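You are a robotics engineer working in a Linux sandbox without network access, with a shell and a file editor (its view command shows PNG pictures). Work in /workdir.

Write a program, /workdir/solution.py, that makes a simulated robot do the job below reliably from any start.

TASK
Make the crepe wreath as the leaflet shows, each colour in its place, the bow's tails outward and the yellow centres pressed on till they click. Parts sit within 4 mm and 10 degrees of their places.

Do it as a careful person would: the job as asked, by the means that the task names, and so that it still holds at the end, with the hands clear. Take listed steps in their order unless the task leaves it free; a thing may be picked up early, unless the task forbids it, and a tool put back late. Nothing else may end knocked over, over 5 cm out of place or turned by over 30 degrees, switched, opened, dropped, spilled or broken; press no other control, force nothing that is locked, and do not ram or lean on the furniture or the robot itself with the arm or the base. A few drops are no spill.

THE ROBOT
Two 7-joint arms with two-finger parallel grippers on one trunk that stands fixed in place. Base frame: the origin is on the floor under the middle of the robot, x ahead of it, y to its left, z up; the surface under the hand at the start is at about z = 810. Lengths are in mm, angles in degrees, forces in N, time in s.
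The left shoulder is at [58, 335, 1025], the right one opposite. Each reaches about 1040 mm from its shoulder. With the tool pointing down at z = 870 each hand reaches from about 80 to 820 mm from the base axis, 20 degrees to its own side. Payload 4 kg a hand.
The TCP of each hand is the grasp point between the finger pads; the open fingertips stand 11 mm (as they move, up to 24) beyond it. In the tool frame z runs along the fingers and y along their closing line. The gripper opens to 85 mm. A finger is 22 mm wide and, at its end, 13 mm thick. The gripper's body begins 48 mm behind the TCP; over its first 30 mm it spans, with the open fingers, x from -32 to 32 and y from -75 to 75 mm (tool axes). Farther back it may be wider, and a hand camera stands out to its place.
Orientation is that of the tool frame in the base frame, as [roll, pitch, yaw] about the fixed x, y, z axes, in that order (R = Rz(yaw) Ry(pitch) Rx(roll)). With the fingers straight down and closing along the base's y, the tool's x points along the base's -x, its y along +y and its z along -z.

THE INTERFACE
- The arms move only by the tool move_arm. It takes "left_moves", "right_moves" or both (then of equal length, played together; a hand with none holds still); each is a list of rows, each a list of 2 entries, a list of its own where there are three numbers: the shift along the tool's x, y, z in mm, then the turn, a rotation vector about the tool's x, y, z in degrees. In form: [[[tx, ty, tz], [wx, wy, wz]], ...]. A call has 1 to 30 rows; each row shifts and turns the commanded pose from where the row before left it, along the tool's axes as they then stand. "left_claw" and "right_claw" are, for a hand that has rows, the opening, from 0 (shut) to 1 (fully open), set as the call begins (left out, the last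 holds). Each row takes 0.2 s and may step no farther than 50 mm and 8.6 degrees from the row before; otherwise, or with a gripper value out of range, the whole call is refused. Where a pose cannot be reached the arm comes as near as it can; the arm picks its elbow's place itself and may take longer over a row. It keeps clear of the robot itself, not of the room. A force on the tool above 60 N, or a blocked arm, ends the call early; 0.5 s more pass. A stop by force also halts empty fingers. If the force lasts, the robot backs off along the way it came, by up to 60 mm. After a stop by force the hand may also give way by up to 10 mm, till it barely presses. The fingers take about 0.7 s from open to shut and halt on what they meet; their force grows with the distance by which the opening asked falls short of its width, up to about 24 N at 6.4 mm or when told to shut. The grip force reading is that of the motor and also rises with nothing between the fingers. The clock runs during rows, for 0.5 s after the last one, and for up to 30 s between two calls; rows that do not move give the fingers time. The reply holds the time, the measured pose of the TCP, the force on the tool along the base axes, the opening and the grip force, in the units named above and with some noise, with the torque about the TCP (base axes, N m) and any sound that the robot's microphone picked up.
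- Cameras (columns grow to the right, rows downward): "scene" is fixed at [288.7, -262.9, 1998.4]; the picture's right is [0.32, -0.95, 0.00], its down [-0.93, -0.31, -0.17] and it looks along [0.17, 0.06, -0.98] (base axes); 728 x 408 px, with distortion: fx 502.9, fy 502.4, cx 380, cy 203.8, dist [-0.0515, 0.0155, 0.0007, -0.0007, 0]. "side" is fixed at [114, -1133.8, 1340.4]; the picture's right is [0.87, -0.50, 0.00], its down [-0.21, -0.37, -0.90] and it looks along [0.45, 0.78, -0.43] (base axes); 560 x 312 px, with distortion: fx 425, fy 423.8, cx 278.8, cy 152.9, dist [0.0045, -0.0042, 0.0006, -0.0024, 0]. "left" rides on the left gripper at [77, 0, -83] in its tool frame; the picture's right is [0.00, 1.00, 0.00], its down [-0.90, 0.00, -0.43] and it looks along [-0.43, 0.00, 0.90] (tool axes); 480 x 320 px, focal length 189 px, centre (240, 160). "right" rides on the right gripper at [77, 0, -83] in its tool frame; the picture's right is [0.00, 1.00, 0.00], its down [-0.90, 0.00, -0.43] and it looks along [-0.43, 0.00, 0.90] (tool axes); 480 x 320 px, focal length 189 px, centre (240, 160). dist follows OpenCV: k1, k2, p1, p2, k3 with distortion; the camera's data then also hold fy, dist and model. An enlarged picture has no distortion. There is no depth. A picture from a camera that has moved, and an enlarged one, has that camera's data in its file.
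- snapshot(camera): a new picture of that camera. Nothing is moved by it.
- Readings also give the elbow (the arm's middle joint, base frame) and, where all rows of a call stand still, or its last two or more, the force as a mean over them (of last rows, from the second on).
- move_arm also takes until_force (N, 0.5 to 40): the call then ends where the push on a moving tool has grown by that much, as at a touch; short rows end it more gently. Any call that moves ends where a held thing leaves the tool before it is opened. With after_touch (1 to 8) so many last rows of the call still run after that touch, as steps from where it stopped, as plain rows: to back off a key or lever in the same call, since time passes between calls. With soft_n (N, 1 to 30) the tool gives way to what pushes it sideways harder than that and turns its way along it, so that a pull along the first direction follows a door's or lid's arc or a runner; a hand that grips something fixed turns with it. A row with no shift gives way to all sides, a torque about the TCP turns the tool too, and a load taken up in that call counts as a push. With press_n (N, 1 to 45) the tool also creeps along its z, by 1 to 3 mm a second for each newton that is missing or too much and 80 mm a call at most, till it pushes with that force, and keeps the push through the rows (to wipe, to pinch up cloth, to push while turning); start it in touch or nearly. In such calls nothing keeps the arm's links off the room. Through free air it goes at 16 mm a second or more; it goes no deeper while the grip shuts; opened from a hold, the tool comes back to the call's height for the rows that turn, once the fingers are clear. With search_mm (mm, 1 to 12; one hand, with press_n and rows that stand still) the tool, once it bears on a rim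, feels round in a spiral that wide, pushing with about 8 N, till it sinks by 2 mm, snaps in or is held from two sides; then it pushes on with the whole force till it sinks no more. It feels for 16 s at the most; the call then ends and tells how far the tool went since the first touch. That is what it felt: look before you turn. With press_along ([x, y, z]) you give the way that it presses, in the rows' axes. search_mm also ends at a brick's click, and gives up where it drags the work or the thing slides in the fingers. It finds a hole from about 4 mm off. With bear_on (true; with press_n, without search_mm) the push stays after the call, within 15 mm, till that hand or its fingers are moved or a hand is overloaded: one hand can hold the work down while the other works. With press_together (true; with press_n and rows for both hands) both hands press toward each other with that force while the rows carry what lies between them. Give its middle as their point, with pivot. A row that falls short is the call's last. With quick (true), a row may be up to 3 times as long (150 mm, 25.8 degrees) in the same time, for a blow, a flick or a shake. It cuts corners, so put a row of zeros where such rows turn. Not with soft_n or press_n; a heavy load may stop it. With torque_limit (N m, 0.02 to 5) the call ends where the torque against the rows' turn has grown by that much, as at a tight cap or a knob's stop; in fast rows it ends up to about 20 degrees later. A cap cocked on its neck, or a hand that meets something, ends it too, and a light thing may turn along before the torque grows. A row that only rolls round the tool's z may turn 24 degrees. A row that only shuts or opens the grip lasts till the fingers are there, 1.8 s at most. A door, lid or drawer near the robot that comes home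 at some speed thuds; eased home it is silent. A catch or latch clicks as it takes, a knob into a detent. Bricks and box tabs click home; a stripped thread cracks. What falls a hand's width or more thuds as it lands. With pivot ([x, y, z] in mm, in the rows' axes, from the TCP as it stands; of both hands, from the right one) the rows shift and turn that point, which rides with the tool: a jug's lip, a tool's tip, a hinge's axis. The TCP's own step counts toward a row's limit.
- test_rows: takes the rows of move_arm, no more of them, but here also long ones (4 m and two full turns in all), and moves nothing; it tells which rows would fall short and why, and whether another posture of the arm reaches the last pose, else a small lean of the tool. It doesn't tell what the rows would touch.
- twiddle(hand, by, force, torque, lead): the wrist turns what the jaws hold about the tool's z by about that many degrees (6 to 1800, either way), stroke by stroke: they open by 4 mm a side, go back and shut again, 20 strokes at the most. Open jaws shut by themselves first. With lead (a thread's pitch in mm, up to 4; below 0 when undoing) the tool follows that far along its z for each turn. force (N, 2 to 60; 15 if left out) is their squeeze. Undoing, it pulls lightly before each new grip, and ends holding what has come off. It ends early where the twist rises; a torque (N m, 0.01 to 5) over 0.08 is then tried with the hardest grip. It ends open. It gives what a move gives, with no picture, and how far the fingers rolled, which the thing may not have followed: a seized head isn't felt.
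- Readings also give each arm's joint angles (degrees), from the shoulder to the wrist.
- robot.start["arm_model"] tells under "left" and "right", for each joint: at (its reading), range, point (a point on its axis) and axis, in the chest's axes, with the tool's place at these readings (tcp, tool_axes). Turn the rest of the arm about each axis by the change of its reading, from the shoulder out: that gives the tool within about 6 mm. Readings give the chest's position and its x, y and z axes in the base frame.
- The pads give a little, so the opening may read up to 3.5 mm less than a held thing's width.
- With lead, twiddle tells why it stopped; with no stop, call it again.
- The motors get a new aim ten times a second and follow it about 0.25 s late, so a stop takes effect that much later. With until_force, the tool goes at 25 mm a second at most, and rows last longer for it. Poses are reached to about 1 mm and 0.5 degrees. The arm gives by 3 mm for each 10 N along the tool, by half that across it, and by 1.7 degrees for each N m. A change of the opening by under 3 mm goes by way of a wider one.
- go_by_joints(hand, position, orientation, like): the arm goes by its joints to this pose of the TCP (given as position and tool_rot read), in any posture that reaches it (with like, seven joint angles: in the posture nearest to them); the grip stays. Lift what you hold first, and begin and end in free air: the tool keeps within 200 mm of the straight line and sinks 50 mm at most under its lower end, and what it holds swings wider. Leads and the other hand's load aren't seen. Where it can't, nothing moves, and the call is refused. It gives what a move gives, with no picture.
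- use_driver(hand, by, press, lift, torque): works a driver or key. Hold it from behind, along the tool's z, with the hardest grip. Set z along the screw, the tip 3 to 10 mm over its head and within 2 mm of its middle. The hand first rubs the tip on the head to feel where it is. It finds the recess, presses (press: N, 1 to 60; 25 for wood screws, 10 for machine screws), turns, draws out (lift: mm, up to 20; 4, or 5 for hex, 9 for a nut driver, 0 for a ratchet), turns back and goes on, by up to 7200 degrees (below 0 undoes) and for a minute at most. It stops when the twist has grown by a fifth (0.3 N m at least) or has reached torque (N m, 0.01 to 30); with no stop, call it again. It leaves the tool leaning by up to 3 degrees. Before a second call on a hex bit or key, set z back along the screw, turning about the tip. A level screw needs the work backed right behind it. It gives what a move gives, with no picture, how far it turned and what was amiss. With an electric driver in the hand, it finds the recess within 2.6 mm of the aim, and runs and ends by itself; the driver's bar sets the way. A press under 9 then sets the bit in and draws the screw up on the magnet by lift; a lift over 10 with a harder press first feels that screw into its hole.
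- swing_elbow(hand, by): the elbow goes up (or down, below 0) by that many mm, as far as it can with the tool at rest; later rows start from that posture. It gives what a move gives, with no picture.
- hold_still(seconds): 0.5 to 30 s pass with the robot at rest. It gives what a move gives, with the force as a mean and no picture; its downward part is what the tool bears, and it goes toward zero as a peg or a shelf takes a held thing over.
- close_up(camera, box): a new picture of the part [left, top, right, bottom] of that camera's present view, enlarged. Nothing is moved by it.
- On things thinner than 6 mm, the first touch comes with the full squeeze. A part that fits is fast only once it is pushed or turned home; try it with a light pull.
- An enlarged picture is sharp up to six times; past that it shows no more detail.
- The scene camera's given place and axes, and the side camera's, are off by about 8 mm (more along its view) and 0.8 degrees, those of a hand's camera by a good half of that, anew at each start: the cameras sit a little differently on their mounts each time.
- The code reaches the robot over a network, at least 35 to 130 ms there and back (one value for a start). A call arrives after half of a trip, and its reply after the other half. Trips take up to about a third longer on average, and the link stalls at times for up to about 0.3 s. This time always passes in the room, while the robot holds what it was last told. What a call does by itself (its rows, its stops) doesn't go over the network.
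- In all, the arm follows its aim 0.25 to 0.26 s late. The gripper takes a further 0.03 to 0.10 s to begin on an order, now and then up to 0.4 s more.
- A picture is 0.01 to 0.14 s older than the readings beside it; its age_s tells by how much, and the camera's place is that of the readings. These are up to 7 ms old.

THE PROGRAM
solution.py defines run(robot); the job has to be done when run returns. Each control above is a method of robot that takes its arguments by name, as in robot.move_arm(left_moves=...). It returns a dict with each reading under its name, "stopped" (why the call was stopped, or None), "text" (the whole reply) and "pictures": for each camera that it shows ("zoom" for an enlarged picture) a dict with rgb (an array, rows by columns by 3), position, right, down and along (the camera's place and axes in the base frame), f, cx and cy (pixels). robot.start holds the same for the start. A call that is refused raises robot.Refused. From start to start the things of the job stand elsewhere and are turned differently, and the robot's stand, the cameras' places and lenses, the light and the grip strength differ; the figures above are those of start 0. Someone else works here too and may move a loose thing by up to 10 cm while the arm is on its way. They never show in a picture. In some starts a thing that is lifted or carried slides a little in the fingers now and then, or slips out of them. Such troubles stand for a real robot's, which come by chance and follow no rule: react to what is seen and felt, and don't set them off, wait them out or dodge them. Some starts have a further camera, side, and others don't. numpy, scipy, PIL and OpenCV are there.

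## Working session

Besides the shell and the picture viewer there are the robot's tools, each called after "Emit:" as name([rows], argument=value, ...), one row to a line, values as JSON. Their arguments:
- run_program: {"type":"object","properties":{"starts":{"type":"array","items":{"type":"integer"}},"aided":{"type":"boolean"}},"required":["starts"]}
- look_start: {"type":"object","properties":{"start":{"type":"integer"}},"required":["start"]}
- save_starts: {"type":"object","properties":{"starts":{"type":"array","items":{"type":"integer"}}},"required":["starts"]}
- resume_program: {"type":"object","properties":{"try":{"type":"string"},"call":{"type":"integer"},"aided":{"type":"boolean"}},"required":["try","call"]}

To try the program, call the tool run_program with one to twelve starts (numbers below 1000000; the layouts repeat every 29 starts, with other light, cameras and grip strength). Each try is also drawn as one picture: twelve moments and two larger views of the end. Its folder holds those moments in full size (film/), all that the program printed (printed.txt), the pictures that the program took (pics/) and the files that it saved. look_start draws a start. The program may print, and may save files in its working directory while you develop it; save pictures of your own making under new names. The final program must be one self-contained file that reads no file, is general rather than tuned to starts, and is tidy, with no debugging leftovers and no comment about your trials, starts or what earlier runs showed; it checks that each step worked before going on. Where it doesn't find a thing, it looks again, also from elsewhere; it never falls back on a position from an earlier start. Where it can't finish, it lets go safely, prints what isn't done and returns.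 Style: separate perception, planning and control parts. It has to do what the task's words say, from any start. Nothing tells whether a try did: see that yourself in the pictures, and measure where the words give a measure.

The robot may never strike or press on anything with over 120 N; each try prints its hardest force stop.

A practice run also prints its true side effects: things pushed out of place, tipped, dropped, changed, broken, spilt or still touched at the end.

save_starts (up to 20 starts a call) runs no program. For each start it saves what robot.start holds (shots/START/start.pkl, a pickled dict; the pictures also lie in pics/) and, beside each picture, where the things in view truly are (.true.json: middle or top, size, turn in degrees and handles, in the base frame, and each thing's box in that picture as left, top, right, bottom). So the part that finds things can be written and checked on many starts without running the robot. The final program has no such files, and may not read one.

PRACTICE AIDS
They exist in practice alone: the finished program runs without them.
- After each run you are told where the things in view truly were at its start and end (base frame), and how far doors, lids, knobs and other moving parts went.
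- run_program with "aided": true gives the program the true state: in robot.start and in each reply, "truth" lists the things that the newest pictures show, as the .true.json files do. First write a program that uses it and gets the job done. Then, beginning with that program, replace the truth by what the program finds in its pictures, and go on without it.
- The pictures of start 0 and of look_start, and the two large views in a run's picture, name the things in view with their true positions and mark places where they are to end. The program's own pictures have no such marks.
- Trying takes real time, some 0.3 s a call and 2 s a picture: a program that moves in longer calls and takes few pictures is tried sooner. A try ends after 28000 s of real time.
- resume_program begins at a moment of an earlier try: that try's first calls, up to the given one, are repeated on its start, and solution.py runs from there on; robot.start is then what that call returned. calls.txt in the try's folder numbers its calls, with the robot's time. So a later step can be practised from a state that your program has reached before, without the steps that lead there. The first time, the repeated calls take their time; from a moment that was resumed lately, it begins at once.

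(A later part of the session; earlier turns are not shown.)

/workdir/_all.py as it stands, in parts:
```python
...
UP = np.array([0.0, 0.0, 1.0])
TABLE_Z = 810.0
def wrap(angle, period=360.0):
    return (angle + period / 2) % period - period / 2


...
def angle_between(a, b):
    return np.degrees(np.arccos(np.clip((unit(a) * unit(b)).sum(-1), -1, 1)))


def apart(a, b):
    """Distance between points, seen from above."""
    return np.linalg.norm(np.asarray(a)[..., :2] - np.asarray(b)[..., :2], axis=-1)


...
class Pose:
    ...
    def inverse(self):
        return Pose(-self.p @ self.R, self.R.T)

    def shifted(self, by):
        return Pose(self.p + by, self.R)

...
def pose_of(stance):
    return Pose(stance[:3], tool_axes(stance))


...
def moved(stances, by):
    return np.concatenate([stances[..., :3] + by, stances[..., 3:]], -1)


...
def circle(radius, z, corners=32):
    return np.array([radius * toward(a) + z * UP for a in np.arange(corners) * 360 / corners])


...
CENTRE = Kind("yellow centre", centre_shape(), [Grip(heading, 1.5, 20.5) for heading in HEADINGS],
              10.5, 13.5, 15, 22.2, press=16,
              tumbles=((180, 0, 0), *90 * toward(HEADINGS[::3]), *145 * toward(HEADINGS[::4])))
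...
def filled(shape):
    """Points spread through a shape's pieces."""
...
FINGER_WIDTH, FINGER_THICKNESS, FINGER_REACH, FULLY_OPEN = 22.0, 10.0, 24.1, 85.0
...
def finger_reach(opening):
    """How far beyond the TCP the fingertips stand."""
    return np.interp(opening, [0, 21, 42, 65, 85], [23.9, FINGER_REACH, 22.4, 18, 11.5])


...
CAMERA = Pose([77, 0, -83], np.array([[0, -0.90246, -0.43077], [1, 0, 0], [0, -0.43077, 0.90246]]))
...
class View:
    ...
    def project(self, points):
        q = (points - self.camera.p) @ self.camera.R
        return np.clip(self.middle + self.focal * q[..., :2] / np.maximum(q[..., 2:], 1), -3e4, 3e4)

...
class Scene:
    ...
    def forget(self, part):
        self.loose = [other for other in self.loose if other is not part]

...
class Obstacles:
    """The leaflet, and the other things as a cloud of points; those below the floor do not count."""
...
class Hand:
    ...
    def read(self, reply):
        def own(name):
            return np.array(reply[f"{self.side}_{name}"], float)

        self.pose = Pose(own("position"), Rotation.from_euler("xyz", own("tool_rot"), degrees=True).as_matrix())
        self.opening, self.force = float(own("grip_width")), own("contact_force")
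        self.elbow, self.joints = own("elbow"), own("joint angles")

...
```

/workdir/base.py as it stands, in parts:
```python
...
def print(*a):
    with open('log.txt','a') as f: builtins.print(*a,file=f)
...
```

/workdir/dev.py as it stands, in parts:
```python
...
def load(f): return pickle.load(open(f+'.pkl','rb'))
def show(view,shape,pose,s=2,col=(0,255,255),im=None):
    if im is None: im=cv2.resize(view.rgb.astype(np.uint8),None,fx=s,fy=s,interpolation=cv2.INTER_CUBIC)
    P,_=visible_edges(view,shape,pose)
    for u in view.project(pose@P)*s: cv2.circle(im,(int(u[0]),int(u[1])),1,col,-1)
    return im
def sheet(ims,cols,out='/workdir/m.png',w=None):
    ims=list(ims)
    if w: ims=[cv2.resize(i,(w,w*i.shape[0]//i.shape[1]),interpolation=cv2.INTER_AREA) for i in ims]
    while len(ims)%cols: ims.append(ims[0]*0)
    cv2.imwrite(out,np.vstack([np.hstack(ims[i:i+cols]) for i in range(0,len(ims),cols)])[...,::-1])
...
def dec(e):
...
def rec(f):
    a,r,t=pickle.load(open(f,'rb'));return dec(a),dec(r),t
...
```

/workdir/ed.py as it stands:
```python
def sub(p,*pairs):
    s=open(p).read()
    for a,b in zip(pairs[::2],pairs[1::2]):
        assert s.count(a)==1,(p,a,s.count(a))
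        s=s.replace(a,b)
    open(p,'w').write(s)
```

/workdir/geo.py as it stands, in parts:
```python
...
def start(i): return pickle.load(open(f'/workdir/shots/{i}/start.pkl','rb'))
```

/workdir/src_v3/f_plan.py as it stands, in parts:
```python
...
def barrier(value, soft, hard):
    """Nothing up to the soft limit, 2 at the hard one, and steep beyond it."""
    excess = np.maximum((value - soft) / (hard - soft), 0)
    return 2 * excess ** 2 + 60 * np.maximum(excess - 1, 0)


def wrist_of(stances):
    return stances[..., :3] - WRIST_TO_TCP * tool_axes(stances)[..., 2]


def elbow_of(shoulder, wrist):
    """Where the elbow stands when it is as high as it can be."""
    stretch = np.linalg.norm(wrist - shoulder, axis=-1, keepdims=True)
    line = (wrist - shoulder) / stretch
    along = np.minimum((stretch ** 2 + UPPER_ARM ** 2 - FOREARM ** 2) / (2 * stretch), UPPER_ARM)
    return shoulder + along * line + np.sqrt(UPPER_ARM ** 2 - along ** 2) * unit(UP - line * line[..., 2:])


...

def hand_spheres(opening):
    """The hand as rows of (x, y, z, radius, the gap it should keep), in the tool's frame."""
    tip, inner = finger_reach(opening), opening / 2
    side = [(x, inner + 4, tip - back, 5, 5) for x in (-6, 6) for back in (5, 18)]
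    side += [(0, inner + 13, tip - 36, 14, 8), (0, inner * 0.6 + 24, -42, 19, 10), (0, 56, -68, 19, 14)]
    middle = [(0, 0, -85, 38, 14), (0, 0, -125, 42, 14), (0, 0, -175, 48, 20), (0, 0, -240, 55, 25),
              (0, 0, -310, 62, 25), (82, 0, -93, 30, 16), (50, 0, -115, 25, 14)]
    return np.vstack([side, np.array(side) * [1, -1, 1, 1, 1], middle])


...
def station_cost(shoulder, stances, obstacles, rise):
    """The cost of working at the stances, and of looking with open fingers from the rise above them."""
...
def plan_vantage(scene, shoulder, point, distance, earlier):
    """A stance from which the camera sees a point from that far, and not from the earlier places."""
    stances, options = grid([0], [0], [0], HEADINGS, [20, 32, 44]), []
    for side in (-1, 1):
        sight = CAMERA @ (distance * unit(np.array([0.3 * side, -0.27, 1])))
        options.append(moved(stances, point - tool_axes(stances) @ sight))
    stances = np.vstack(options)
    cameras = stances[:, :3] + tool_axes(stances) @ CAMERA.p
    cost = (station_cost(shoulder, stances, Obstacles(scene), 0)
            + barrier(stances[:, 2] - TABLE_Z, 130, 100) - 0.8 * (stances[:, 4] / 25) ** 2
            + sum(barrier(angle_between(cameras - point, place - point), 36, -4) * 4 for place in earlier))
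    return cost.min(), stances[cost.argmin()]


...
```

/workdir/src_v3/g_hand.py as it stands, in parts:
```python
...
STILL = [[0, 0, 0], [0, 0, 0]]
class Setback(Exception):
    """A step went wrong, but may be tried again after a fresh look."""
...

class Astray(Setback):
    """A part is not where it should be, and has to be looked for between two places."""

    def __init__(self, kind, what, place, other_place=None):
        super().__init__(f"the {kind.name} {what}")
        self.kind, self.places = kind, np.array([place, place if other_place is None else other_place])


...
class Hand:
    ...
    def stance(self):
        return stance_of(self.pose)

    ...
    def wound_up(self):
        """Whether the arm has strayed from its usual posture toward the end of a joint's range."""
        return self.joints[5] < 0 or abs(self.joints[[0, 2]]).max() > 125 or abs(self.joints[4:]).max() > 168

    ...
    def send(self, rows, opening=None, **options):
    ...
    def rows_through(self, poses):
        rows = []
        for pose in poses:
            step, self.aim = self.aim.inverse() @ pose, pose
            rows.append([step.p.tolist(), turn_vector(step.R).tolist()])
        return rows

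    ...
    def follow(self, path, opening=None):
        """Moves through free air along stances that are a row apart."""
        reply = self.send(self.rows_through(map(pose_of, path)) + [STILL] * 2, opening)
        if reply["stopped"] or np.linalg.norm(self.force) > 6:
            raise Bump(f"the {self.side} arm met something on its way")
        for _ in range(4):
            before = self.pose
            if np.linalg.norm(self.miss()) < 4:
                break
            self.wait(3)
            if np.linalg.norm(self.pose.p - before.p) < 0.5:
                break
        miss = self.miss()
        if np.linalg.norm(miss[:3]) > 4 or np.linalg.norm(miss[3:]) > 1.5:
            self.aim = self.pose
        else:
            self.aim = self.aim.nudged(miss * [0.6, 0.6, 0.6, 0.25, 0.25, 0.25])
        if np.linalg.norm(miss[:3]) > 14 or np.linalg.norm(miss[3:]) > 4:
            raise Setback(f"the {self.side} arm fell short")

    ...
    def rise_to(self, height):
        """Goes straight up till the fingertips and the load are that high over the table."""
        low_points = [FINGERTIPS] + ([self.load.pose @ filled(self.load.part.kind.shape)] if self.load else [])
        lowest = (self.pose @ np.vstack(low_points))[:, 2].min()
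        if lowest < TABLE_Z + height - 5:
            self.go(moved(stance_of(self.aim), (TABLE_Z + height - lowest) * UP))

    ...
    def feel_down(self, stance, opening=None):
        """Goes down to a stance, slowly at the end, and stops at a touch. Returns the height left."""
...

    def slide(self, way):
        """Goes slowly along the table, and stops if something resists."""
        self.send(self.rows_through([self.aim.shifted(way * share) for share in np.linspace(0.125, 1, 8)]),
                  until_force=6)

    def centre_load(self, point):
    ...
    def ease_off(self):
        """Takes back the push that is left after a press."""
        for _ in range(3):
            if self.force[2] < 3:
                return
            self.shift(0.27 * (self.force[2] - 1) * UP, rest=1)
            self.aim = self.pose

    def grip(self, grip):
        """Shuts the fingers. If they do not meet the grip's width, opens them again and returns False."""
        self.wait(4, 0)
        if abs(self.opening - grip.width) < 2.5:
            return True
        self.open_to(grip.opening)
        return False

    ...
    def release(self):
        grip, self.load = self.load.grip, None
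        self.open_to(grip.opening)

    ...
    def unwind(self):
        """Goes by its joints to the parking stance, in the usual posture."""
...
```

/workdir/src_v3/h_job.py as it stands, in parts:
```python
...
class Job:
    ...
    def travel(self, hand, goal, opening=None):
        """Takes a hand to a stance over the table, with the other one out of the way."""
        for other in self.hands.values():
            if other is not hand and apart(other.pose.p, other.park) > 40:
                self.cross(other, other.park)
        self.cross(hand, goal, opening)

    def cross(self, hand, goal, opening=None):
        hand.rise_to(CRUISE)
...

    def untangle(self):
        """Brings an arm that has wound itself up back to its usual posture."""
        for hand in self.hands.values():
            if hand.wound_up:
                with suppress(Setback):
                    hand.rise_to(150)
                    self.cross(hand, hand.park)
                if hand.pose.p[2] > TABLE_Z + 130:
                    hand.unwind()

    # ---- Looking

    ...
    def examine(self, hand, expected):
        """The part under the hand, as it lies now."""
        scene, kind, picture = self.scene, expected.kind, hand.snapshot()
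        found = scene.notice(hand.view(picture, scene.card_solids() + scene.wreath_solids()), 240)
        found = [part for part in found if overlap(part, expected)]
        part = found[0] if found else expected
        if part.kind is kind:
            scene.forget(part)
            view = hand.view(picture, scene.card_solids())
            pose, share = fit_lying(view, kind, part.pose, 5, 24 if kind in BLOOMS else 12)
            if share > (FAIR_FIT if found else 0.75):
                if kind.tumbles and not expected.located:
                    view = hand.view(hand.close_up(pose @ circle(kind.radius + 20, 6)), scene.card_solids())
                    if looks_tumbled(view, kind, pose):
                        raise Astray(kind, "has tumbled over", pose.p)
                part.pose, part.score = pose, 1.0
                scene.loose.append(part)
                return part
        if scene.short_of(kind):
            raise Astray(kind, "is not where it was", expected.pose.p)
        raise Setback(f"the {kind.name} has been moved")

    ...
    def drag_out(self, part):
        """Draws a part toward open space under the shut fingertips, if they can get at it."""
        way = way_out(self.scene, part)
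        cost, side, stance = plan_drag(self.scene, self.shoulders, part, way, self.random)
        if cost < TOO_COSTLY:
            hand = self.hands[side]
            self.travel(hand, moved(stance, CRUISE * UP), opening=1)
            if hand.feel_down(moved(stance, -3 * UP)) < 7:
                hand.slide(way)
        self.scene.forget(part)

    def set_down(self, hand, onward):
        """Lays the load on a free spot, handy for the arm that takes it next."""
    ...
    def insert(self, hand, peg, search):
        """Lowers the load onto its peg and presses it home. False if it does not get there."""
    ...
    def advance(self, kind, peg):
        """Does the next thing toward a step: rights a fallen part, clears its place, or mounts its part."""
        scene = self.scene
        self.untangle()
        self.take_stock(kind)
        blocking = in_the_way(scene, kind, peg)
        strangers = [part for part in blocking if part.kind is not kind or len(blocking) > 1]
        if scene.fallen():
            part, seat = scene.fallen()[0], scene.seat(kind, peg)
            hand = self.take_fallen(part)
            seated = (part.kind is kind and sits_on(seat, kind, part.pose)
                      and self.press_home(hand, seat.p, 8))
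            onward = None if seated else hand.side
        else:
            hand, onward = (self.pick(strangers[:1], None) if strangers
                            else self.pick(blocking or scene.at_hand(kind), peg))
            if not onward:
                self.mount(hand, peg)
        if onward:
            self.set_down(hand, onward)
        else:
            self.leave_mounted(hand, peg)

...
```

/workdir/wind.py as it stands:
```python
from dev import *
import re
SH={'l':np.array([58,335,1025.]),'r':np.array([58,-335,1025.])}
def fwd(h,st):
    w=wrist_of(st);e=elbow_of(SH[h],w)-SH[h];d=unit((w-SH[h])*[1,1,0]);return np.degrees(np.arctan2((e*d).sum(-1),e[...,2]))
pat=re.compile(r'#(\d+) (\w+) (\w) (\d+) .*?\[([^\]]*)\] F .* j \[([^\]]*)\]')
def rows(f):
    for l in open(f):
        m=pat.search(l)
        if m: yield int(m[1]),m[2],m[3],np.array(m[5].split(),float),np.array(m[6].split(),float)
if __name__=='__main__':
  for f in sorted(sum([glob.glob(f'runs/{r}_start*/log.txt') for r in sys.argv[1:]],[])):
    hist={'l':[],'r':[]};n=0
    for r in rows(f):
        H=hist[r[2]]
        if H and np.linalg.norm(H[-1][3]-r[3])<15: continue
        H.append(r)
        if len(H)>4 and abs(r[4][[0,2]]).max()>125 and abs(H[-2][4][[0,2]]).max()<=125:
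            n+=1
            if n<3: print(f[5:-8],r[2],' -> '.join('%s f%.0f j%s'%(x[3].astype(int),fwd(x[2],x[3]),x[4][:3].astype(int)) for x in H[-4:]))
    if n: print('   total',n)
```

```bash
cd /workdir; cat > js.py <<'E'
from wind import *
import pickle
J=np.array([r[4]*( [1,1,1,1,1,1,1] if r[2]=='l' else [-1,1,-1,1,-1,1,-1]) for f in sum([glob.glob(f'runs/{r}_start*/log.txt') for r in sys.argv[1:]],[]) for r in rows(f)])
print(len(J))
for k in range(7): print(k+1,np.percentile(J[:,k],[0,0.1,0.5,2,10,50,90,98,99.5,99.9,100]).astype(int))
for f in sorted(sum([glob.glob(f'runs/{r}_start*/log.txt') for r in sys.argv[1:]],[])):
    j=np.array([r[4] for r in rows(f)]); print(f[5:-8],abs(j).max(0).astype(int),j[:,1].min(), (abs(j[:,[0,2]]).max(1)>100).sum())
s=pickle.load(open('shots/0/start.pkl','rb'))
print([j['range'] for j in s['arm_model']['left']['joints']] if 'joints' in s['arm_model']['left'] else s['arm_model']['left'])
E
python js.py 014 015
```

```text
7034
1 [-157  -82  -58  -43  -23    1   43   67  131  175  175]
2 [-69 -53 -46 -17   8  44  58  62  65  69  76]
3 [-151  -74  -46  -31  -13    9   33   63  123  141  155]
4 [ 25  29  32  36  43  75 104 120 126 130 132]
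5 [-62 -47 -38 -28 -20  -5  11  28  52  58  71]
6 [ 24  24  26  30  42  62  78  91  91  94 114]
7 [-148 -135  -94  -75  -25    2   24   58   99  128  130]
014_start100 [ 91  63  60 116  41  92  88] -40.0 0
014_start101 [ 61  69  67 114  51  91  89] -31.0 0
014_start102 [ 49  76  66 123  52  91  90] -17.0 0
014_start103 [ 85  65  81 125  57  91 131] -40.0 0
014_start27 [ 79  66  87 123  60  94  88] -45.0 0
014_start28 [175  69 136 128  71 114 118] -69.0 56
014_start30 [ 80  67  60 128  49  92  74] -41.0 0
014_start45 [ 51  65  66 125  52  91 128] -18.0 0
014_start48 [ 62  62  66 132  45  91 136] -34.0 0
014_start49 [134  70 155 119  62  94 106] -26.0 18
014_start52 [ 74  67  91 116  60  94  88] -45.0 0
014_start54 [ 67  62  60 130  52  91 100] -12.0 0
015_start101 [ 63  69  67 112  51  91  76] -32.0 0
015_start27 [110  66 100 127  52  96  87] -45.0 4
015_start28 [ 97  65  60 131  45  92 148] -40.0 0
015_start3 [157  62 151 131  53  91 101] -13.0 2
015_start49 [ 69  65  71 119  50  94 105] -21.0 0
015_start52 [ 50  67  69 131  48  91  82] -19.0 0
{'at': [-18.29, 22.61, -62.75, 82.41, 20.01, 86.9, 136.34], 'range': [[-175.0, 175.0], [-126.0, 126.0], [-175.0, 175.0], [2.0, 145.0], [-175.0, 175.0], [-117.0, 117.0], [-175.0, 175.0]], 'point': [[60.0, 330.0, -128.4], [58.3, 335.1, 0.0], [133.1, 366.5, 194.2], [205.8, 387.5, 390.6], [352.4, 239.4, 381.8], [428.8, 166.3, 376.3], [428.9, 166.0, 208.8]], 'axis': [[0.0, 0.0, -1.0], [-0.3138, 0.9495, 0.0], [0.365, 0.1206, 0.9232], [0.6355, 0.6923, -0.3417], [0.7226, -0.6893, -0.0525], [0.6902, 0.7236, 0.0], [0.0011, -0.001, -1.0]], 'slides': [False, False, False, False, False, False, False], 'tcp': [429.0, 165.8, 66.8], 'tool_axes': [[-1.0, -0.0002, -0.0011], [-0.0002, 1.0, -0.001], [0.0011, -0.001, -1.0]]}
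```

```bash
cd /workdir; grep -n -A7 "> drag_out" runs/018_start22/log.txt | cut -c1-220 | head -60; grep -c "> drag_out" runs/018*/log.txt
```

```text
1022:1045 > drag_out (yel[ 535 -304]:1.10) 
1023-1045    drag (3.70 right [ 537.4 -295.5  846.9   75.     0. ]) [ 6.2 23.2  0. ]
1024-1080       #551 move r 21 {'right_claw': 0.01} [ 536.9 -294.8  910.    75.     0.3] F [0.0, 0.0, 0.1] w 0.3 j [ 1 30 -2 91  1 57 69] 
1025-1084       #552 move r 16 {'until_force': 3.5} [ 537.5 -295.4  847.8   74.9   -0.1] F [-0.5, 0.3, 0.4] w 0.3 j [ 3 35 -1 96  1 48 69] stopped in row 16 (right hand): the force on the tool changed by as much as was a
1026-1086       #553 move r 8 {'until_force': 6} [ 543.8 -271.8  848.6   75.    -0.1] F [0.5, 0.5, 0.6] w 0.3 j [ 5 36 -1 94  1 49 67] 
1027-1086 SETBACK take_fallen the yellow centre left no room for the fingers
1028-1086 > recover () 
1029-1087       #554 move l 2  [ 290.9  499.  1141.    15.     0.1] F [0.4, 0.4, -0.3] w 31.5 j [ 8 -6 38 93  4 91 15] 
--
1048:1112 > drag_out (yel[ 534 -305]:1.10) 
1049-1112    drag (4.36 right [ 537.7 -300.8  847.5  345.     8. ]) [ 6.2 23.2  0. ]
1050-1144       #568 move r 7 {'right_claw': 0.01} [ 535.5 -301.6  911.   -15.3    8. ] F [-0.4, 0.2, 0.5] w 0.3 j [-139  -37 -119   99  -38   57   17] 
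1051-1148       #569 move r 16 {'until_force': 3.5} [ 537.5 -299.8  849.   -14.8    8. ] F [-0.5, -0.3, 0.7] w 0.3 j [-142  -42 -125  103  -44   49   22] stopped in row 16 (right hand): the force on the tool changed by a
1052-1150       #570 move r 8 {'until_force': 6} [ 544.5 -276.4  849.   -14.8    8.1] F [0.4, 0.2, -0.8] w 0.3 j [-140  -43 -124  101  -44   50   18] 
1053-1150 SETBACK take_fallen the yellow centre left no room for the fingers
1054-1150 > recover () 
1055-1151       #571 move l 2  [ 290.9  499.  1141.    15.     0.1] F [-0.5, 0.1, -0.1] w 31.5 j [ 8 -6 38 93  4 91 15] 
--
1077:1192 > drag_out (yel[ 535 -305]:1.10) 
1078-1192    drag (3.46 right [ 533.8 -300.2  847.6    0.    16. ]) [ 6.2 23.2  0. ]
1079-1224       #588 move r 6 {'right_claw': 0.01} [ 532.7 -300.5  911.1    0.1   16.1] F [-0.8, -0.6, -0.5] w 0.3 j [ -5  22 -13 109  12  33 -15] 
1080-1228       #589 move r 16 {'until_force': 3.5} [ 533.8 -300.8  849.9    0.1   16.1] F [-0.2, 0.2, 1.0] w 0.3 j [ -2  28  -9 114  15  22 -18] stopped in row 16 (right hand): the force on the tool changed by as much a
1081-1230       #590 move r 8 {'until_force': 6} [ 541.5 -277.6  850.1    0.1   16.1] F [-0.3, -0.4, 0.3] w 0.3 j [  1  29  -7 112  15  23 -21] 
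1082-1230 SETBACK take_fallen the yellow centre left no room for the fingers
1083-1230 > recover () 
1084-1231       #591 move l 2  [ 290.9  499.  1141.    15.     0.1] F [-0.5, 0.5, 0.6] w 31.5 j [ 8 -6 38 93  4 91 15] 
--
1103:1258 > drag_out (yel[ 536 -303]:1.10) 
1104-1258    drag (3.12 right [ 539.3 -295.   847.3   75.     0. ]) [ 6.2 23.2  0. ]
1105-1290       #605 move r 6 {'right_claw': 0.01} [ 539.9 -295.5  913.    74.9    0.2] F [0.0, -0.3, -0.2] w 0.3 j [-28  43 -57  90  38  68  38] 
1106-1294       #606 move r 17 {'until_force': 3.5} [ 539.7 -294.6  847.9   74.9    0.2] F [-0.3, 0.0, 0.0] w 0.3 j [-27  48 -53  94  43  60  34] stopped in row 17 (right hand): the force on the tool changed by as much a
1107-1296       #607 move r 8 {'until_force': 6} [ 546.2 -271.   846.8   74.9    0.2] F [0.4, -0.8, -0.1] w 0.3 j [-23  48 -52  93  43  60  32] 
1108-1296 SETBACK take_fallen the yellow centre left no room for the fingers
1109-1296 > recover () 
1110-1298       #608 move l 2  [ 290.9  499.  1141.    15.     0.1] F [0.0, -0.3, 0.1] w 31.5 j [ 8 -6 38 93  4 91 15] 
--
1129:1324 > drag_out (yel[ 536 -304]:1.10) 
1130-1324    drag (2.90 right [ 539.  -295.5  846.9   75.     0. ]) [ 6.2 23.2  0. ]
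1131-1357       #622 move r 14 {'right_claw': 0.01} [ 538.5 -294.7  909.9   74.9    0.1] F [0.1, 0.2, 0.3] w 0.3 j [-139  -49 -106   90  -48   77  113] 
1132-1361       #623 move r 16 {'until_force': 3.5} [ 539.  -294.4  847.8   74.9    0.1] F [-0.2, 0.6, 2.2] w 0.3 j [-140  -54 -110   94  -53   70  116] stopped in row 16 (right hand): the force on the tool changed by as
1133-1363       #624 move r 8 {'until_force': 6} [ 545.3 -271.1  847.4   74.9    0.1] F [-0.2, -0.1, 0.2] w 0.3 j [-138  -55 -110   92  -53   71  113] 
1134-1363 SETBACK take_fallen the yellow centre left no room for the fingers
1135-1363 > recover () 
1136-1364       #625 move l 2  [ 290.9  499.  1141.    15.     0.1] F [0.5, 0.6, -0.3] w 31.5 j [ 7 -6 38 93  4 91 15] 
--
1158:1404 > drag_out (yel[ 536 -303]:1.10) 
1159-1404    drag (3.86 right [ 539.  -295.2  847.2   75.     0. ]) [ 6.2 23.2  0. ]
1160-1437       #642 move r 12 {'right_claw': 0.01} [ 539.2 -296.4  911.6   75.2    0.1] F [0.4, -0.7, -0.1] w 0.3 j [-10  32 -21  90  13  59  59] 
1161-1441       #643 move r 16 {'until_force': 3.5} [ 539.  -295.4  847.9   75.2    0.1] F [-1.0, 0.2, 0.6] w 0.3 j [ -8  37 -19  95  15  49  57] stopped in row 16 (right hand): the force on the tool changed by as much a
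1162-1443       #644 move r 8 {'until_force': 6} [ 544.9 -272.4  847.9   75.1    0.1] F [-0.2, -0.2, -0.4] w 0.3 j [ -5  38 -19  93  15  50  55] 
1163-1443 SETBACK take_fallen the yellow centre left no room for the fingers
1164-1443 > recover () 
1165-1444       #645 move l 2  [ 290.9  499.  1141.    15.     0.1] F [-0.9, -0.2, 0.2] w 31.5 j [ 7 -6 38 93  4 91 15] 
--
1184:1470 > drag_out (yel[ 536 -302]:1.10) 
1185-1470    drag (3.00 right [ 538.6 -294.   846.5   75.     0. ]) [ 6.2 23.2  0. ]
1186-1505       #659 move r 21 {'right_claw': 0.01} [ 538.  -292.2  910.2   74.7   -0. ] F [-0.1, -0.5, 0.4] w 0.3 j [-20  36 -40  90  26  62  47] 
1187-1509       #660 move r 16 {'until_force': 3.5} [ 537.6 -293.9  847.7   75.    -0. ] F [0.2, 0.3, -0.3] w 0.3 j [-18  41 -37  95  30  53  45] stopped in row 16 (right hand): the force on the tool changed by as much a
1188-1511       #661 move r 8 {'until_force': 6} [ 543.9 -270.6  848.4   75.    -0.1] F [0.2, -0.2, -0.2] w 0.3 j [-15  42 -36  93  29  54  43] 
1189-1511 SETBACK take_fallen the yellow centre left no room for the fingers
runs/018_start0/log.txt:2
runs/018_start13/log.txt:2
runs/018_start18/log.txt:2
runs/018_start22/log.txt:9
runs/018_start23/log.txt:0
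runs/018_start7/log.txt:0
```

```bash
cd /workdir; grep -n -B7 "could not be gripped" runs/018_start0/log.txt | cut -c1-220 | head -50;  grep -c "could not be gripped" runs/01[68]*/log.txt; cat fv.py; cat dev.py
```

```text
1094-1275       #621 move r 9  [ 504.8 -293.6  994.8   -0.1   20. ] F [0.2, 0.8, 0.4] w 0.1 j [ 25   9  22 110  -3  40  -2] 
1095-1275    v215 fit_fallen ([ 598.2 -210.3  810.3] r[ 0.1 -1.2 18.3] 0.85)
1096-1275 < locate True
1097-1275 > take_fallen (yel[ 598 -210]:1.10) 
1098-1275    rescue c4.9 right yel[ 598 -210]:1.10 g75 [ 598.  -207.2  838.2   93.3    8. ] right lean 0 [ 598.2 -210.3  810. ] y18.3
1099-1309       #623 move r 14 {'right_claw': 0.37} [ 597.8 -207.7  902.5   93.3    8.3] F [1.2, -1.3, -0.4] w 31.7 j [ 6 39 -3 77 -7 62 87] 
1100-1313       #624 move r 16 {'until_force': 3.5} [ 597.3 -207.3  844.2   93.3    7.8] F [-0.2, 0.3, 0.3] w 31.7 j [ 6 43 -3 81 -6 54 88] stopped in row 15 (right hand): the force on the tool changed by as much as was 
1101:1313 SETBACK take_fallen the yellow centre could not be gripped as it lies
--
1118-1338    v219 fit_fallen ([ 598.1 -210.8  809.5] r[ -0.4  -1.5 -48.5] 0.88)
1119-1338 < locate True
1120-1338 > take_fallen (yel[ 598 -210]:1.10) 
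1121-1338    rescue c4.6 right yel[ 598 -210]:1.10 g315 [ 598.3 -208.   837.4  266.5    8. ] right lean 0 [ 598.1 -210.8  810. ] y-48.5
1122-1371       #639 move r 15 {'right_claw': 0.37} [ 597.3 -207.8  900.6  266.7    7.7] F [0.4, 0.4, -0.3] w 31.7 j [ 49  58  74  74 -48  83 -74] 
1123-1374       #640 swin r 0 {'by': 99.69} [ 597.6 -207.9  900.9  266.7    7.7] F [-0.2, 0.3, 0.0] w 31.7 j [  29   42   24   73   -9   68 -100] 
1124-1377       #641 move r 16 {'until_force': 3.5} [ 598.9 -207.8  846.3  266.6    8.2] F [-0.3, -0.1, 0.9] w 31.7 j [  29   46   23   77  -10   61 -100] stopped in row 12 (right hand): the force on the tool changed by 
1125:1377 SETBACK take_fallen the yellow centre could not be gripped as it lies
--
1149-1430       #662 move r 12  [ 532.8 -107.3  993.9  -14.9   20.2] F [0.0, -0.2, -0.5] w 31.7 j [ 73  31  63  93 -21  54 -24] 
1150-1430    v225 fit_fallen ([ 598.1 -210.2  810.4] r[  2.5  -0.6 -17.7] 0.81)
1151-1430 < locate True
1152-1430 > take_fallen (yel[ 598 -210]:1.10) 
1153-1430    rescue c6.3 right yel[ 598 -210]:1.10 g105 [ 598.3 -207.4  837.4   87.3   -8. ] right lean 0 [ 598.1 -210.2  810. ] y-17.7
1154-1463       #664 move r 16 {'right_claw': 0.37} [ 598.8 -207.7  902.6   87.2   -7.9] F [0.2, 0.4, -0.2] w 31.7 j [ 31  43  27  73 -11  68  81] 
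1155-1467       #665 move r 16 {'until_force': 3.5} [ 597.6 -207.2  844.8   87.2   -7.9] F [0.3, -0.6, 0.9] w 31.7 j [ 30  46  25  78 -12  60  81] stopped in row 15 (right hand): the force on the tool changed by as much 
1156:1467 SETBACK take_fallen the yellow centre could not be gripped as it lies
--
1173-1494    v229 fit_fallen ([ 597.9 -210.4  810.5] r[ 0.3 -1.3 -3.9] 0.74)
1174-1494 < locate True
1175-1494 > take_fallen (yel[ 597 -210]:1.10) 
1176-1494    rescue c5.5 right yel[ 597 -210]:1.10 g270 [ 598.1 -207.6  840.2  266.1   -8. ] right lean 0 [ 597.9 -210.4  810. ] y-3.9
1177-1529       #680 move r 22 {'right_claw': 0.37} [ 598.1 -206.4  902.5  266.2   -7.9] F [-0.1, -0.6, -0.3] w 31.7 j [ 39  50  62  80 -51  78 -67] 
1178-1531       #681 swin r 0 {'by': 61.59} [ 598.4 -206.5  902.8  266.3   -7.9] F [0.5, -0.2, 0.3] w 31.7 j [ 22  39  24  79 -25  64 -85] 
1179-1534       #682 move r 15 {'until_force': 3.5} [ 599.4 -209.   846.1  266.3   -7.9] F [-0.4, 1.2, 0.1] w 31.7 j [ 21  43  22  83 -27  57 -82] stopped in row 15 (right hand): the force on the tool changed by as much 
1180:1534 SETBACK take_fallen the yellow centre could not be gripped as it lies
--
1196-1562       #695 move r 7  [ 453.3 -257.3  973.2  -15.2   31.9] F [0.1, -0.4, -1.1] w 31.7 j [102  17  93 129  -7  22 -21] 
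1197-1562    v233 fit_fallen ([ 598.1 -210.   810.1] r[ 2.  -0.9 19.3] 0.81)
1198-1562 < locate True
1199-1562 > take_fallen (yel[ 598 -209]:1.10) 
1200-1562    rescue c5.1 right yel[ 598 -209]:1.10 g60 [ 599.1 -204.3  837.    79.3   -8. ] right lean 0 [ 598.1 -210.   810. ] y19.3
1201-1587       #697 move r 15 {'right_claw': 0.37} [ 598.4 -203.2  898.6   79.4   -8. ] F [-0.7, -0.6, 0.1] w 31.7 j [ 33  45  31  72 -15  71  75] 
1202-1590       #698 move r 15 {'until_force': 3.5} [ 599.1 -203.4  847.1   79.4   -8. ] F [-0.1, 0.0, 0.0] w 31.7 j [ 33  48  31  75 -17  64  76] stopped in row 13 (right hand): the force on the tool changed by as much 
1203:1590 SETBACK take_fallen the yellow centre could not be gripped as it lies
--
1220-1615    v237 fit_fallen ([ 597.9 -210.   810.1] r[ 1.1 -0.4 -9.7] 0.82)
1221-1615 < locate True
1222-1615 > take_fallen (yel[ 597 -210]:1.10) 
1223-1615    rescue c5.6 right yel[ 597 -210]:1.10 g285 [ 598.  -210.4  840.4  -84.7  -16. ] right lean 0 [ 597.9 -210.   810. ] y-9.7
1224-1644       #713 move r 11 {'right_claw': 0.37} [ 598.1 -211.5  904.5  -84.8  -15.9] F [0.6, -0.7, 0.7] w 31.7 j [ 34  52  63  79 -59  86 -52] 
runs/016_start1/log.txt:0
runs/016_start11/log.txt:3
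runs/016_start2/log.txt:0
runs/016_start27/log.txt:0
runs/016_start4/log.txt:0
runs/016_start7/log.txt:10
runs/018_start0/log.txt:9
runs/018_start13/log.txt:2
runs/018_start18/log.txt:4
runs/018_start22/log.txt:0
runs/018_start23/log.txt:0
runs/018_start7/log.txt:0
from dev import *
ims=[]
for spec in sys.argv[1:]:
    run,_,nums=spec.partition(':')
    fs=sorted(glob.glob(f'runs/{run}/v*_fit_fallen.pkl'))
    if nums: fs=[fs[int(n)] for n in nums.split(',')]
    for f in fs:
        a,r,t=rec(f)
        for v in a[0]:
            im=show(v,a[1].shape,r[0],1)[:,60:420].copy();cv2.putText(im,f"{run} {f.split('/')[-1][:4]} {r[1]:.2f}",(4,16),0,.55,(255,255,255),2);ims.append(im)
sheet(ims,6,w=300)
import glob,pickle,os,sys
_src=''.join(open(f).read() for f in sorted(glob.glob('/workdir/src/[a-y]_*.py')))
open('/workdir/_all.py','w').write(_src)
from _all import *
np.set_printoptions(suppress=True,precision=2,linewidth=200)
def load(f): return pickle.load(open(f+'.pkl','rb'))
def show(view,shape,pose,s=2,col=(0,255,255),im=None):
    if im is None: im=cv2.resize(view.rgb.astype(np.uint8),None,fx=s,fy=s,interpolation=cv2.INTER_CUBIC)
    P,_=visible_edges(view,shape,pose)
    for u in view.project(pose@P)*s: cv2.circle(im,(int(u[0]),int(u[1])),1,col,-1)
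    return im
def sheet(ims,cols,out='/workdir/m.png',w=None):
    ims=list(ims)
    if w: ims=[cv2.resize(i,(w,w*i.shape[0]//i.shape[1]),interpolation=cv2.INTER_AREA) for i in ims]
    while len(ims)%cols: ims.append(ims[0]*0)
    cv2.imwrite(out,np.vstack([np.hstack(ims[i:i+cols]) for i in range(0,len(ims),cols)])[...,::-1])
def asdict(m): return m if isinstance(m,dict) else {tuple(k):0. for k in m}
def dec(e):
    t=e[0]
    if t=='V':
        rgb=cv2.imdecode(e[1],1);v=View(dict(rgb=rgb,f=e[2],cx=e[3][0],cy=e[3][1]),dec(e[4]));v.open=np.unpackbits(e[5])[:v.open.size].reshape(v.open.shape);return v
    if t=='P': return Pose(e[1],e[2])
    if t=='K': return KINDS[e[1]]
    if t=='T': return Part(dec(e[1]),dec(e[2]),e[3],e[4])
    if t=='S': return Scene(dec(e[1]),dec(e[2]),asdict(dec(e[3])),dec(e[4]),e[5])
    if t=='C': return Piece(e[1].astype(float),*e[2:])
    if t=='D': return {tuple(dec(k)):v for k,v in e[1]}
    if t=='L': return [dec(i) for i in e[1]]
    return e[1]
def rec(f):
    a,r,t=pickle.load(open(f,'rb'));return dec(a),dec(r),t
def vis(f,s=1):
    a,r,t=rec(f);n=f.split('/')[-1][5:-4];v=a[0]
    if n in('fit_lying','fit_held','fit_seated'): im=show(v,a[1].shape,r[0],s)
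    elif n in('fit_peg','fit_wreath'): im=show(v,wreath_shape(asdict(a[1])),r[0],s)
    elif n=='fit_fallen': im=show(v[0],a[1].shape,r[0],s)
    elif n=='looks_tumbled': im=show(v,a[1].shape,a[2],s)
    elif n=='key_likeness': im=show(v,KEY,a[1],s)
    else:
        v=v[0] if isinstance(v,list) else v;im=cv2.resize(v.rgb.astype(np.uint8),None,fx=s,fy=s)
        if n=='find_strays':
            for i,p in enumerate(r): u=v.project(p)*s;cv2.putText(im,str(i),(int(u[0]),int(u[1])),0,.6,(0,0,255),2)
        if n=='find_parts':
            for p in r: u=v.project(p.pose.p)*s;cv2.putText(im,p.kind.name[:2]+'%d'%(p.score*100),(int(u[0]),int(u[1])),0,.4,(0,0,255))
    cv2.putText(im,f.split('/')[-2][4:]+' '+f.split('/')[-1][:-4],(4,14),0,.5,(255,255,255));return im
def views(run,nums,cols=4,s=1,w=None):
    sheet([vis(glob.glob(f'runs/{run}/v{n:03d}_*')[0],s) for n in nums],cols,w=w)
def over(v,L,s=1.5):
    im=cv2.resize(v.rgb.astype(np.uint8),None,fx=s,fy=s);P=CARD_STAND
    for a in P:
        for b in P:
            pts=L@(a+np.linspace(0,1,40)[:,None]*(b-a));q=v.camera.inverse()@pts
            if (abs(a-b)>1).sum()==1 or abs((a-b)[1])<1:
                for u in v.project(pts[q[:,2]>20])*s: cv2.circle(im,(int(u[0]),int(u[1])),1,(0,255,255),-1)
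    return im
```

```bash
cd /workdir; python - <<'E'
from dev import *
ims=[]
for run,n in (('018_start0',215),('018_start0',233)):
    a,r,t=rec(f'runs/{run}/v{n}_fit_fallen.pkl')
    for v in a[0]:
        im=show(v,a[1].shape,r[0],1)
        for p in a[2]:
            if apart(p.points,r[0].p).min()<45 and len(p.points)<60 and p.colour:
                for u in v.project(p.points.astype(float)): cv2.circle(im,(int(u[0]),int(u[1])),2,(255,0,0),-1)
        ims.append(im)
f=sorted(glob.glob('runs/018_start22/v*_fit_fallen.pkl'))[-1]
a,r,t=rec(f)
for v in a[0]:
    im=show(v,a[1].shape,r[0],1); ims.append(im)
sheet(ims,3)
E
grep -n -B3 "could not be gripped" runs/016_start7/log.txt | grep -v "^--" | cut -c1-200 | head -30
```

```text
966-894 < locate True
967-894 > take_fallen (yel[ 617 -315]:1.10) 
968-894    rescue c520.5 left yel[ 617 -315]:1.10 g30 [ 616.  -308.4  840.3  103.3  -56. ] left lean 90 [ 617.7 -315.7  819.4] r[91.  -7.4 28. ]
969:894 SETBACK take_fallen the yellow centre could not be gripped as it lies
986-950 < locate True
987-950 > take_fallen (yel[ 617 -315]:1.10) 
988-950    rescue c541.7 left yel[ 617 -315]:1.10 g30 [ 616.  -308.6  840.5  103.1  -56. ] left lean 90 [ 617.7 -315.9  819.6] r[90.9 -4.4 24.7]
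989:950 SETBACK take_fallen the yellow centre could not be gripped as it lies
1006-1002 < locate True
1007-1002 > take_fallen (yel[ 617 -316]:1.10) 
1008-1002    rescue c505.0 left yel[ 617 -316]:1.10 g60 [ 616.  -308.9  841.   103.1  -56. ] left lean 90 [ 617.6 -316.1  820. ] r[88.8 14.9  5.5]
1009:1002 SETBACK take_fallen the yellow centre could not be gripped as it lies
1042-1106 < locate True
1043-1106 > take_fallen (yel[ 617 -315]:1.10) 
1044-1106    rescue c533.3 left yel[ 617 -315]:1.10 g60 [ 616.  -308.6  840.3  103.3  -56. ] left lean 90 [ 617.7 -315.9  819.3] r[88.9 13.1  7.8]
1045:1106 SETBACK take_fallen the yellow centre could not be gripped as it lies
1062-1158 < locate True
1063-1158 > take_fallen (yel[ 617 -315]:1.10) 
1064-1158    rescue c496.0 left yel[ 617 -315]:1.10 g30 [ 616.  -308.5  841.   103.   -56. ] left lean 90 [ 617.6 -315.8  820. ] r[90.5 -3.  24. ]
1065:1158 SETBACK take_fallen the yellow centre could not be gripped as it lies
1082-1213 < locate True
1083-1213 > take_fallen (yel[ 617 -315]:1.10) 
1084-1213    rescue c456.7 left yel[ 617 -315]:1.10 g45 [ 615.8 -308.6  841.2  103.5  -56. ] left lean 90 [ 617.5 -315.8  820.2] r[90.   7.3 13.9]
1085:1213 SETBACK take_fallen the yellow centre could not be gripped as it lies
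1110-1305 < locate True
1111-1305 > take_fallen (yel[ 617 -315]:1.10) 
1112-1305    rescue c524.1 left yel[ 617 -315]:1.10 g60 [ 615.9 -308.5  840.9  102.7  -56. ] left lean 90 [ 617.5 -315.7  819.9] r[88.5 14.   6.5]
1113:1305 SETBACK take_fallen the yellow centre could not be gripped as it lies
1130-1362 < locate True
1131-1362 > take_fallen (yel[ 617 -315]:1.10) 
```

View /workdir/m.png

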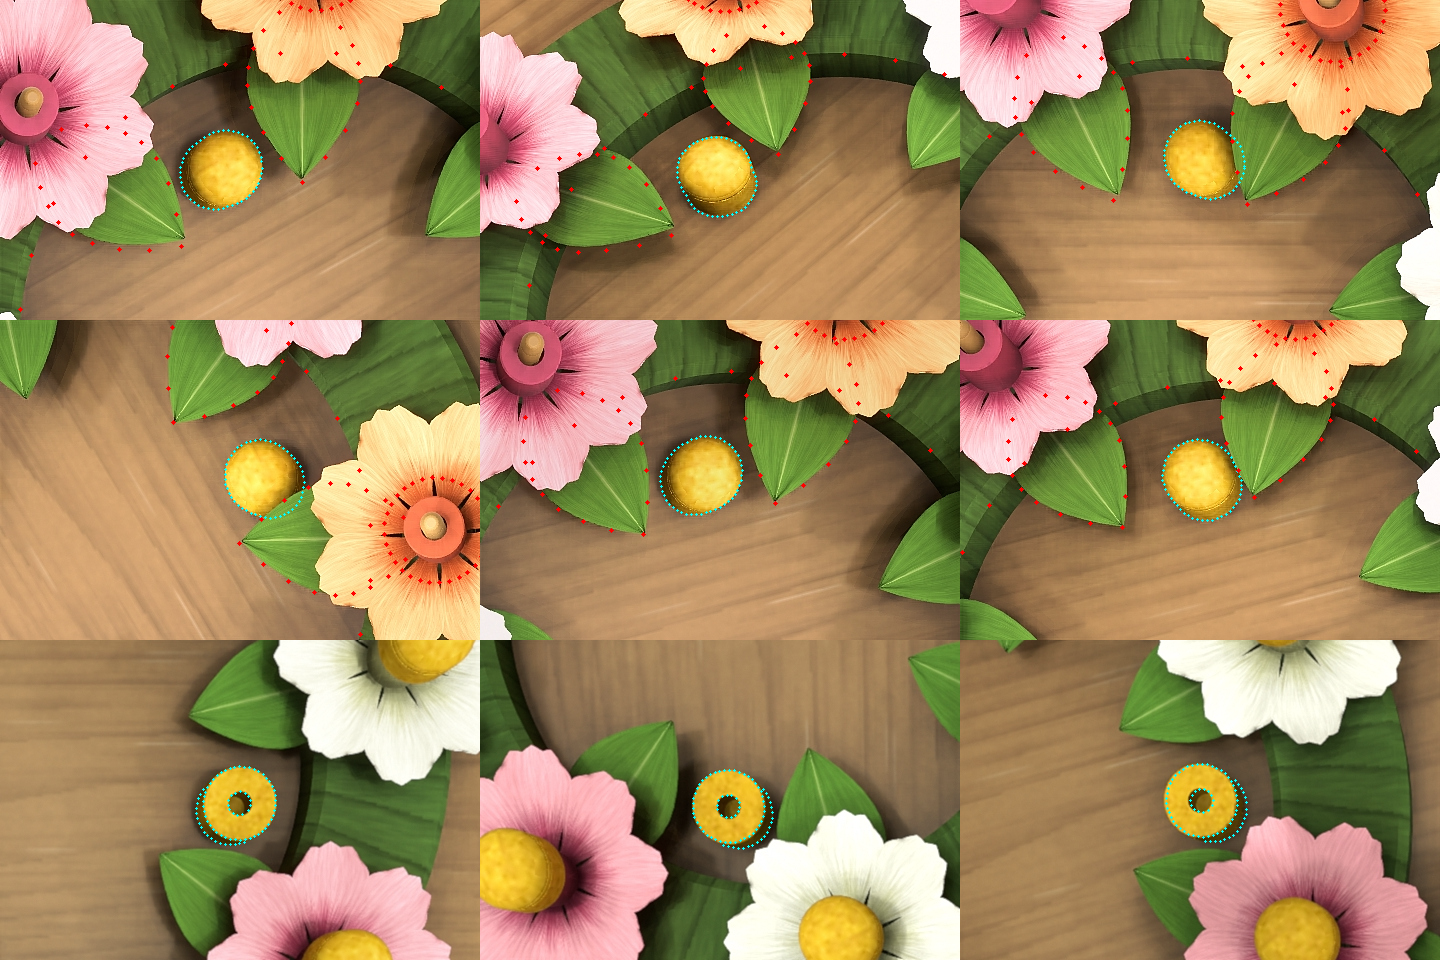

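```bash
cd /workdir; cat > blk.py <<'E'
from dev import *
import re
pat=re.compile(r'#(\d+) (\w+) (\w) (\d+) .*?\[([^\]]*)\] F .* w ([\d.]+)')
for f in sorted(sum([glob.glob(f'runs/{r}_start*/log.txt') for r in sys.argv[1:]],[])):
    L=open(f).read().split('\n')
    for i,l in enumerate(L):
        if '   rescue c' in l:
            t=int(l.split()[0]);c=float(l.split()[2][1:])
            if c>30: continue
            j=i+1
            while j<len(L) and 'until_force' not in L[j] and 'SETBACK' not in L[j]: j+=1
            m=pat.search(L[j])
            if not m: continue
            st=np.array(m[5].split(),float);w=float(m[6])
            plan=np.array(re.search(r'g\w+ \[([^\]]*)\]',l)[1].split(),float)
            sc=dec(pickle.load(open(f[:-7]+'scene_%04d.pkl'%t,'rb'))) if os.path.exists(f[:-7]+'scene_%04d.pkl'%t) else None
            if sc is None: continue
            kind=l.split()[4][:3]
            left=st[2]-plan[2]
            if left<2.0: continue
            part=min(sc.loose,key=lambda p:apart(p.pose.p,plan))
            pts=Obstacles(sc,part).tree.data
            q=pose_of(st).inverse()@pts
            own=pose_of(st).inverse()@(part.pose@filled(part.kind.shape))
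            def near(q):
                x,y,z=q.T; b=np.array([abs(x)-11,z-finger_reach(w),w/2-abs(y),abs(y)-w/2-10]);k=b.max(0).argmin();return '%.1f at %s z%.0f'%(b.max(0)[k],q[k].round(0),(pose_of(st)@q[k])[2])
            print(f[5:-8],t,kind,'lean %.0f left %.1f tilt %.0f w %.0f r %.0f'%(part.pose.lean,left,st[4],w,apart(part.pose.p,sc.ring.p)),'| other',near(q),'| own',near(own),'FAIL' if 'SETBACK' in L[j+1]+L[j+2] else '')
E
python blk.py 016 018
```

```text
018_start0 1275 yel lean 0 left 6.0 tilt 8 w 32 r 53 | other 0.8 at [12. 16. 20.] z826 | own 4.6 at [-6. 11. 25.] z818 FAIL
018_start0 1494 yel lean 0 left 5.9 tilt -8 w 32 r 53 | other -1.1 at [  4. -25.  22.] z824 | own 3.9 at [ 5. 12. 27.] z818 FAIL
018_start0 1677 yel lean 0 left 6.6 tilt 8 w 32 r 53 | other 0.4 at [-8. 26. 20.] z824 | own 4.8 at [-4. 11. 26.] z818 FAIL
018_start0 1741 yel lean 0 left 8.1 tilt 8 w 32 r 53 | other 0.2 at [  0. -26.  22.] z824 | own 5.4 at [ 0. 11. 27.] z818 FAIL
018_start13 128 bow lean 18 left 5.8 tilt -16 w 29 r 59 | other 8.3 at [19. 29. 32.] z824 | own 3.6 at [13. 28. 24.] z833 FAIL
018_start18 133 bow lean 28 left 3.0 tilt 8 w 29 r 131 | other 16.2 at [-27.   0.  24.] z824 | own 3.8 at [-15. -24.  26.] z823 
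018_start18 1096 yel lean 0 left 3.5 tilt -8 w 32 r 54 | other -0.8 at [-10. -23.  21.] z826 | own 5.0 at [  3. -11.  27.] z819 
```

```bash
cd /workdir; cat ed.py; python - <<'E'
from ed import sub
# --- wind-up
sub('src/g_hand.py','''class Astray(Setback):''','''class Shortfall(Setback):
    """The arm did not get to where it was sent."""


class Astray(Setback):''',
'''            raise Setback(f"the {self.side} arm fell short")''','''            raise Shortfall(f"the {self.side} arm fell short")''',
'''        return self.joints[5] < 0 or abs(self.joints[[0, 2]]).max() > 125 or abs(self.joints[4:]).max() > 168''',
'''        return self.joints[5] < 0 or any(abs(self.joints[::2]) > [112, 130, 168, 168])''',
'''    def slide(self, way):
        """Goes slowly along the table, and stops if something resists."""
        self.send(self.rows_through([self.aim.shifted(way * share) for share in np.linspace(0.125, 1, 8)]),
                  until_force=6)
''','''    def rows_along(self, way):
        return self.rows_through([self.aim.shifted(way * share) for share in np.linspace(0.125, 1, 8)])

    def slide(self, way):
        """Goes slowly along the table, and stops if something resists."""
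        self.send(self.rows_along(way), until_force=6)

    def wipe(self, way):
        """Goes slowly along the table, pressing lightly on what is under the fingertips."""
        self.send([STILL] * 4 + self.rows_along(way), press_n=4, press_along=(-UP @ self.pose.R).tolist())
        self.aim = self.pose
''')
sub('src/h_job.py','''                self.cross(other, other.park)
        self.cross(hand, goal, opening)

''','''                self.reach(other, other.park)
        self.reach(hand, goal, opening)

    def reach(self, hand, goal, opening=None):
        """Goes to a stance. If the arm winds itself up on the way, starts anew from its usual posture."""
        with suppress(Shortfall):
            self.cross(hand, goal, opening)
            if not hand.wound_up:
                return
        with suppress(Shortfall):
            hand.rise_to(150)
        with suppress(Shortfall):
            self.cross(hand, hand.park)
        if hand.pose.p[2] > TABLE_Z + 130:
            hand.unwind()
        self.cross(hand, goal, opening)

''','''    def untangle(self):
        """Brings an arm that has wound itself up back to its usual posture."""
        for hand in self.hands.values():
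            if hand.wound_up:
                with suppress(Setback):
                    hand.rise_to(150)
                    self.cross(hand, hand.park)
                if hand.pose.p[2] > TABLE_Z + 130:
                    hand.unwind()

''','','''        self.untangle()
''','','''            if hand.feel_down(moved(stance, -3 * UP)) < 7:
                hand.slide(way)''','''            if hand.feel_down(moved(stance, -3 * UP)) < 7:
                hand.wipe(way)''',
'''        scene.forget(part)
        if hand.feel_down(plan.stance) > 5 or not hand.grip(plan.grip):
            raise Astray''','''        blocked = hand.feel_down(plan.stance) > 5
        if blocked and kind is CENTRE:
            self.drag_out(part)
        scene.forget(part)
        if blocked or not hand.grip(plan.grip):
            raise Astray''',
'''            for _ in range(3):
                with suppress(Setback):
                    if hand.load:
                        self.set_down(hand, hand.side)
                    self.cross(hand, hand.park, FULLY_OPEN)
                    break
''','''            for attempt in range(4):
                with suppress(Setback):
                    if hand.load and attempt < 2:
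                        self.set_down(hand, hand.side)
                    elif hand.load:
                        hand.feel_down(np.r_[hand.stance[:2], TABLE_Z, hand.stance[3:]])
                        hand.release()
                    self.reach(hand, hand.park, FULLY_OPEN)
                    break
''')
sub('src/f_plan.py','''def hand_spheres(opening):''','''def upright_arm(shoulder, stances):
    """The cost of an upper arm that stands nearly upright, from where it may wind the wrong way."""
    wrist = wrist_of(stances)
    return barrier(angle_between(elbow_of(shoulder, wrist) - shoulder, (wrist - shoulder) * [1, 1, 0]), 65, 125) * 12


def hand_spheres(opening):''',
'''    cost = (station_cost(shoulder, stances, Obstacles(scene), 0)
''','''    cost = (station_cost(shoulder, stances, Obstacles(scene), 0) + upright_arm(shoulder, stances)
''')
E
python - <<'E'
import sys; sys.path.insert(0,'/workdir')
from dev import *
import wind
sc=dec(pickle.load(open(sorted(glob.glob('runs/018_start23/scene_*'))[-1],'rb')))
sh=np.array([58,-335,1025.])
for p in ([400,-300],[450,-200],[330,-330],[350,-100],[550,-300],[700,-200],[300,-500]):
    e=[];out=[]
    for k in range(3):
        c,st=plan_vantage(sc,sh,np.r_[p,820.],290,e[-2:]);e.append((pose_of(st)@CAMERA).p);out.append('c%.1f f%.0f h%.0f t%.0f'%(c,wind.fwd('r',st),wrap(st[3]),st[4]))
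    print(p,out,angle_between(np.array(e)-np.r_[p,820.],np.roll(e,1,0)-np.r_[p,820.]))
E
```

```text
def sub(p,*pairs):
    s=open(p).read()
    for a,b in zip(pairs[::2],pairs[1::2]):
        assert s.count(a)==1,(p,a,s.count(a))
        s=s.replace(a,b)
    open(p,'w').write(s)
[400, -300] ['c0.9 f23 h90 t20', 'c1.1 f23 h-60 t32', 'c1.7 f27 h60 t44'] [32.13 37.58 63.5 ]
[450, -200] ['c0.6 f23 h-45 t20', 'c0.8 f20 h75 t20', 'c1.5 f19 h-15 t44'] [32.13 32.25 55.57]
[330, -330] ['c1.2 f21 h105 t20', 'c1.5 f22 h-75 t32', 'c2.0 f26 h60 t44'] [36.91 29.93 62.46]
[350, -100] ['c0.8 f21 h-30 t20', 'c1.0 f26 h105 t32', 'c1.7 f20 h0 t44'] [32.13 40.58 63.37]
[550, -300] ['c0.5 f26 h-45 t20', 'c0.5 f22 h45 t20', 'c1.4 f24 h-30 t44'] [27.38 36.11 54.97]
[700, -200] ['c0.1 f24 h15 t20', 'c0.2 f31 h30 t20', 'c1.1 f29 h60 t44'] [36.91 34.52 30.61]
[300, -500] ['c1.1 f22 h-135 t20', 'c1.4 f18 h30 t32', 'c1.9 f26 h-90 t44'] [36.91 34.01 63.5 ]
```

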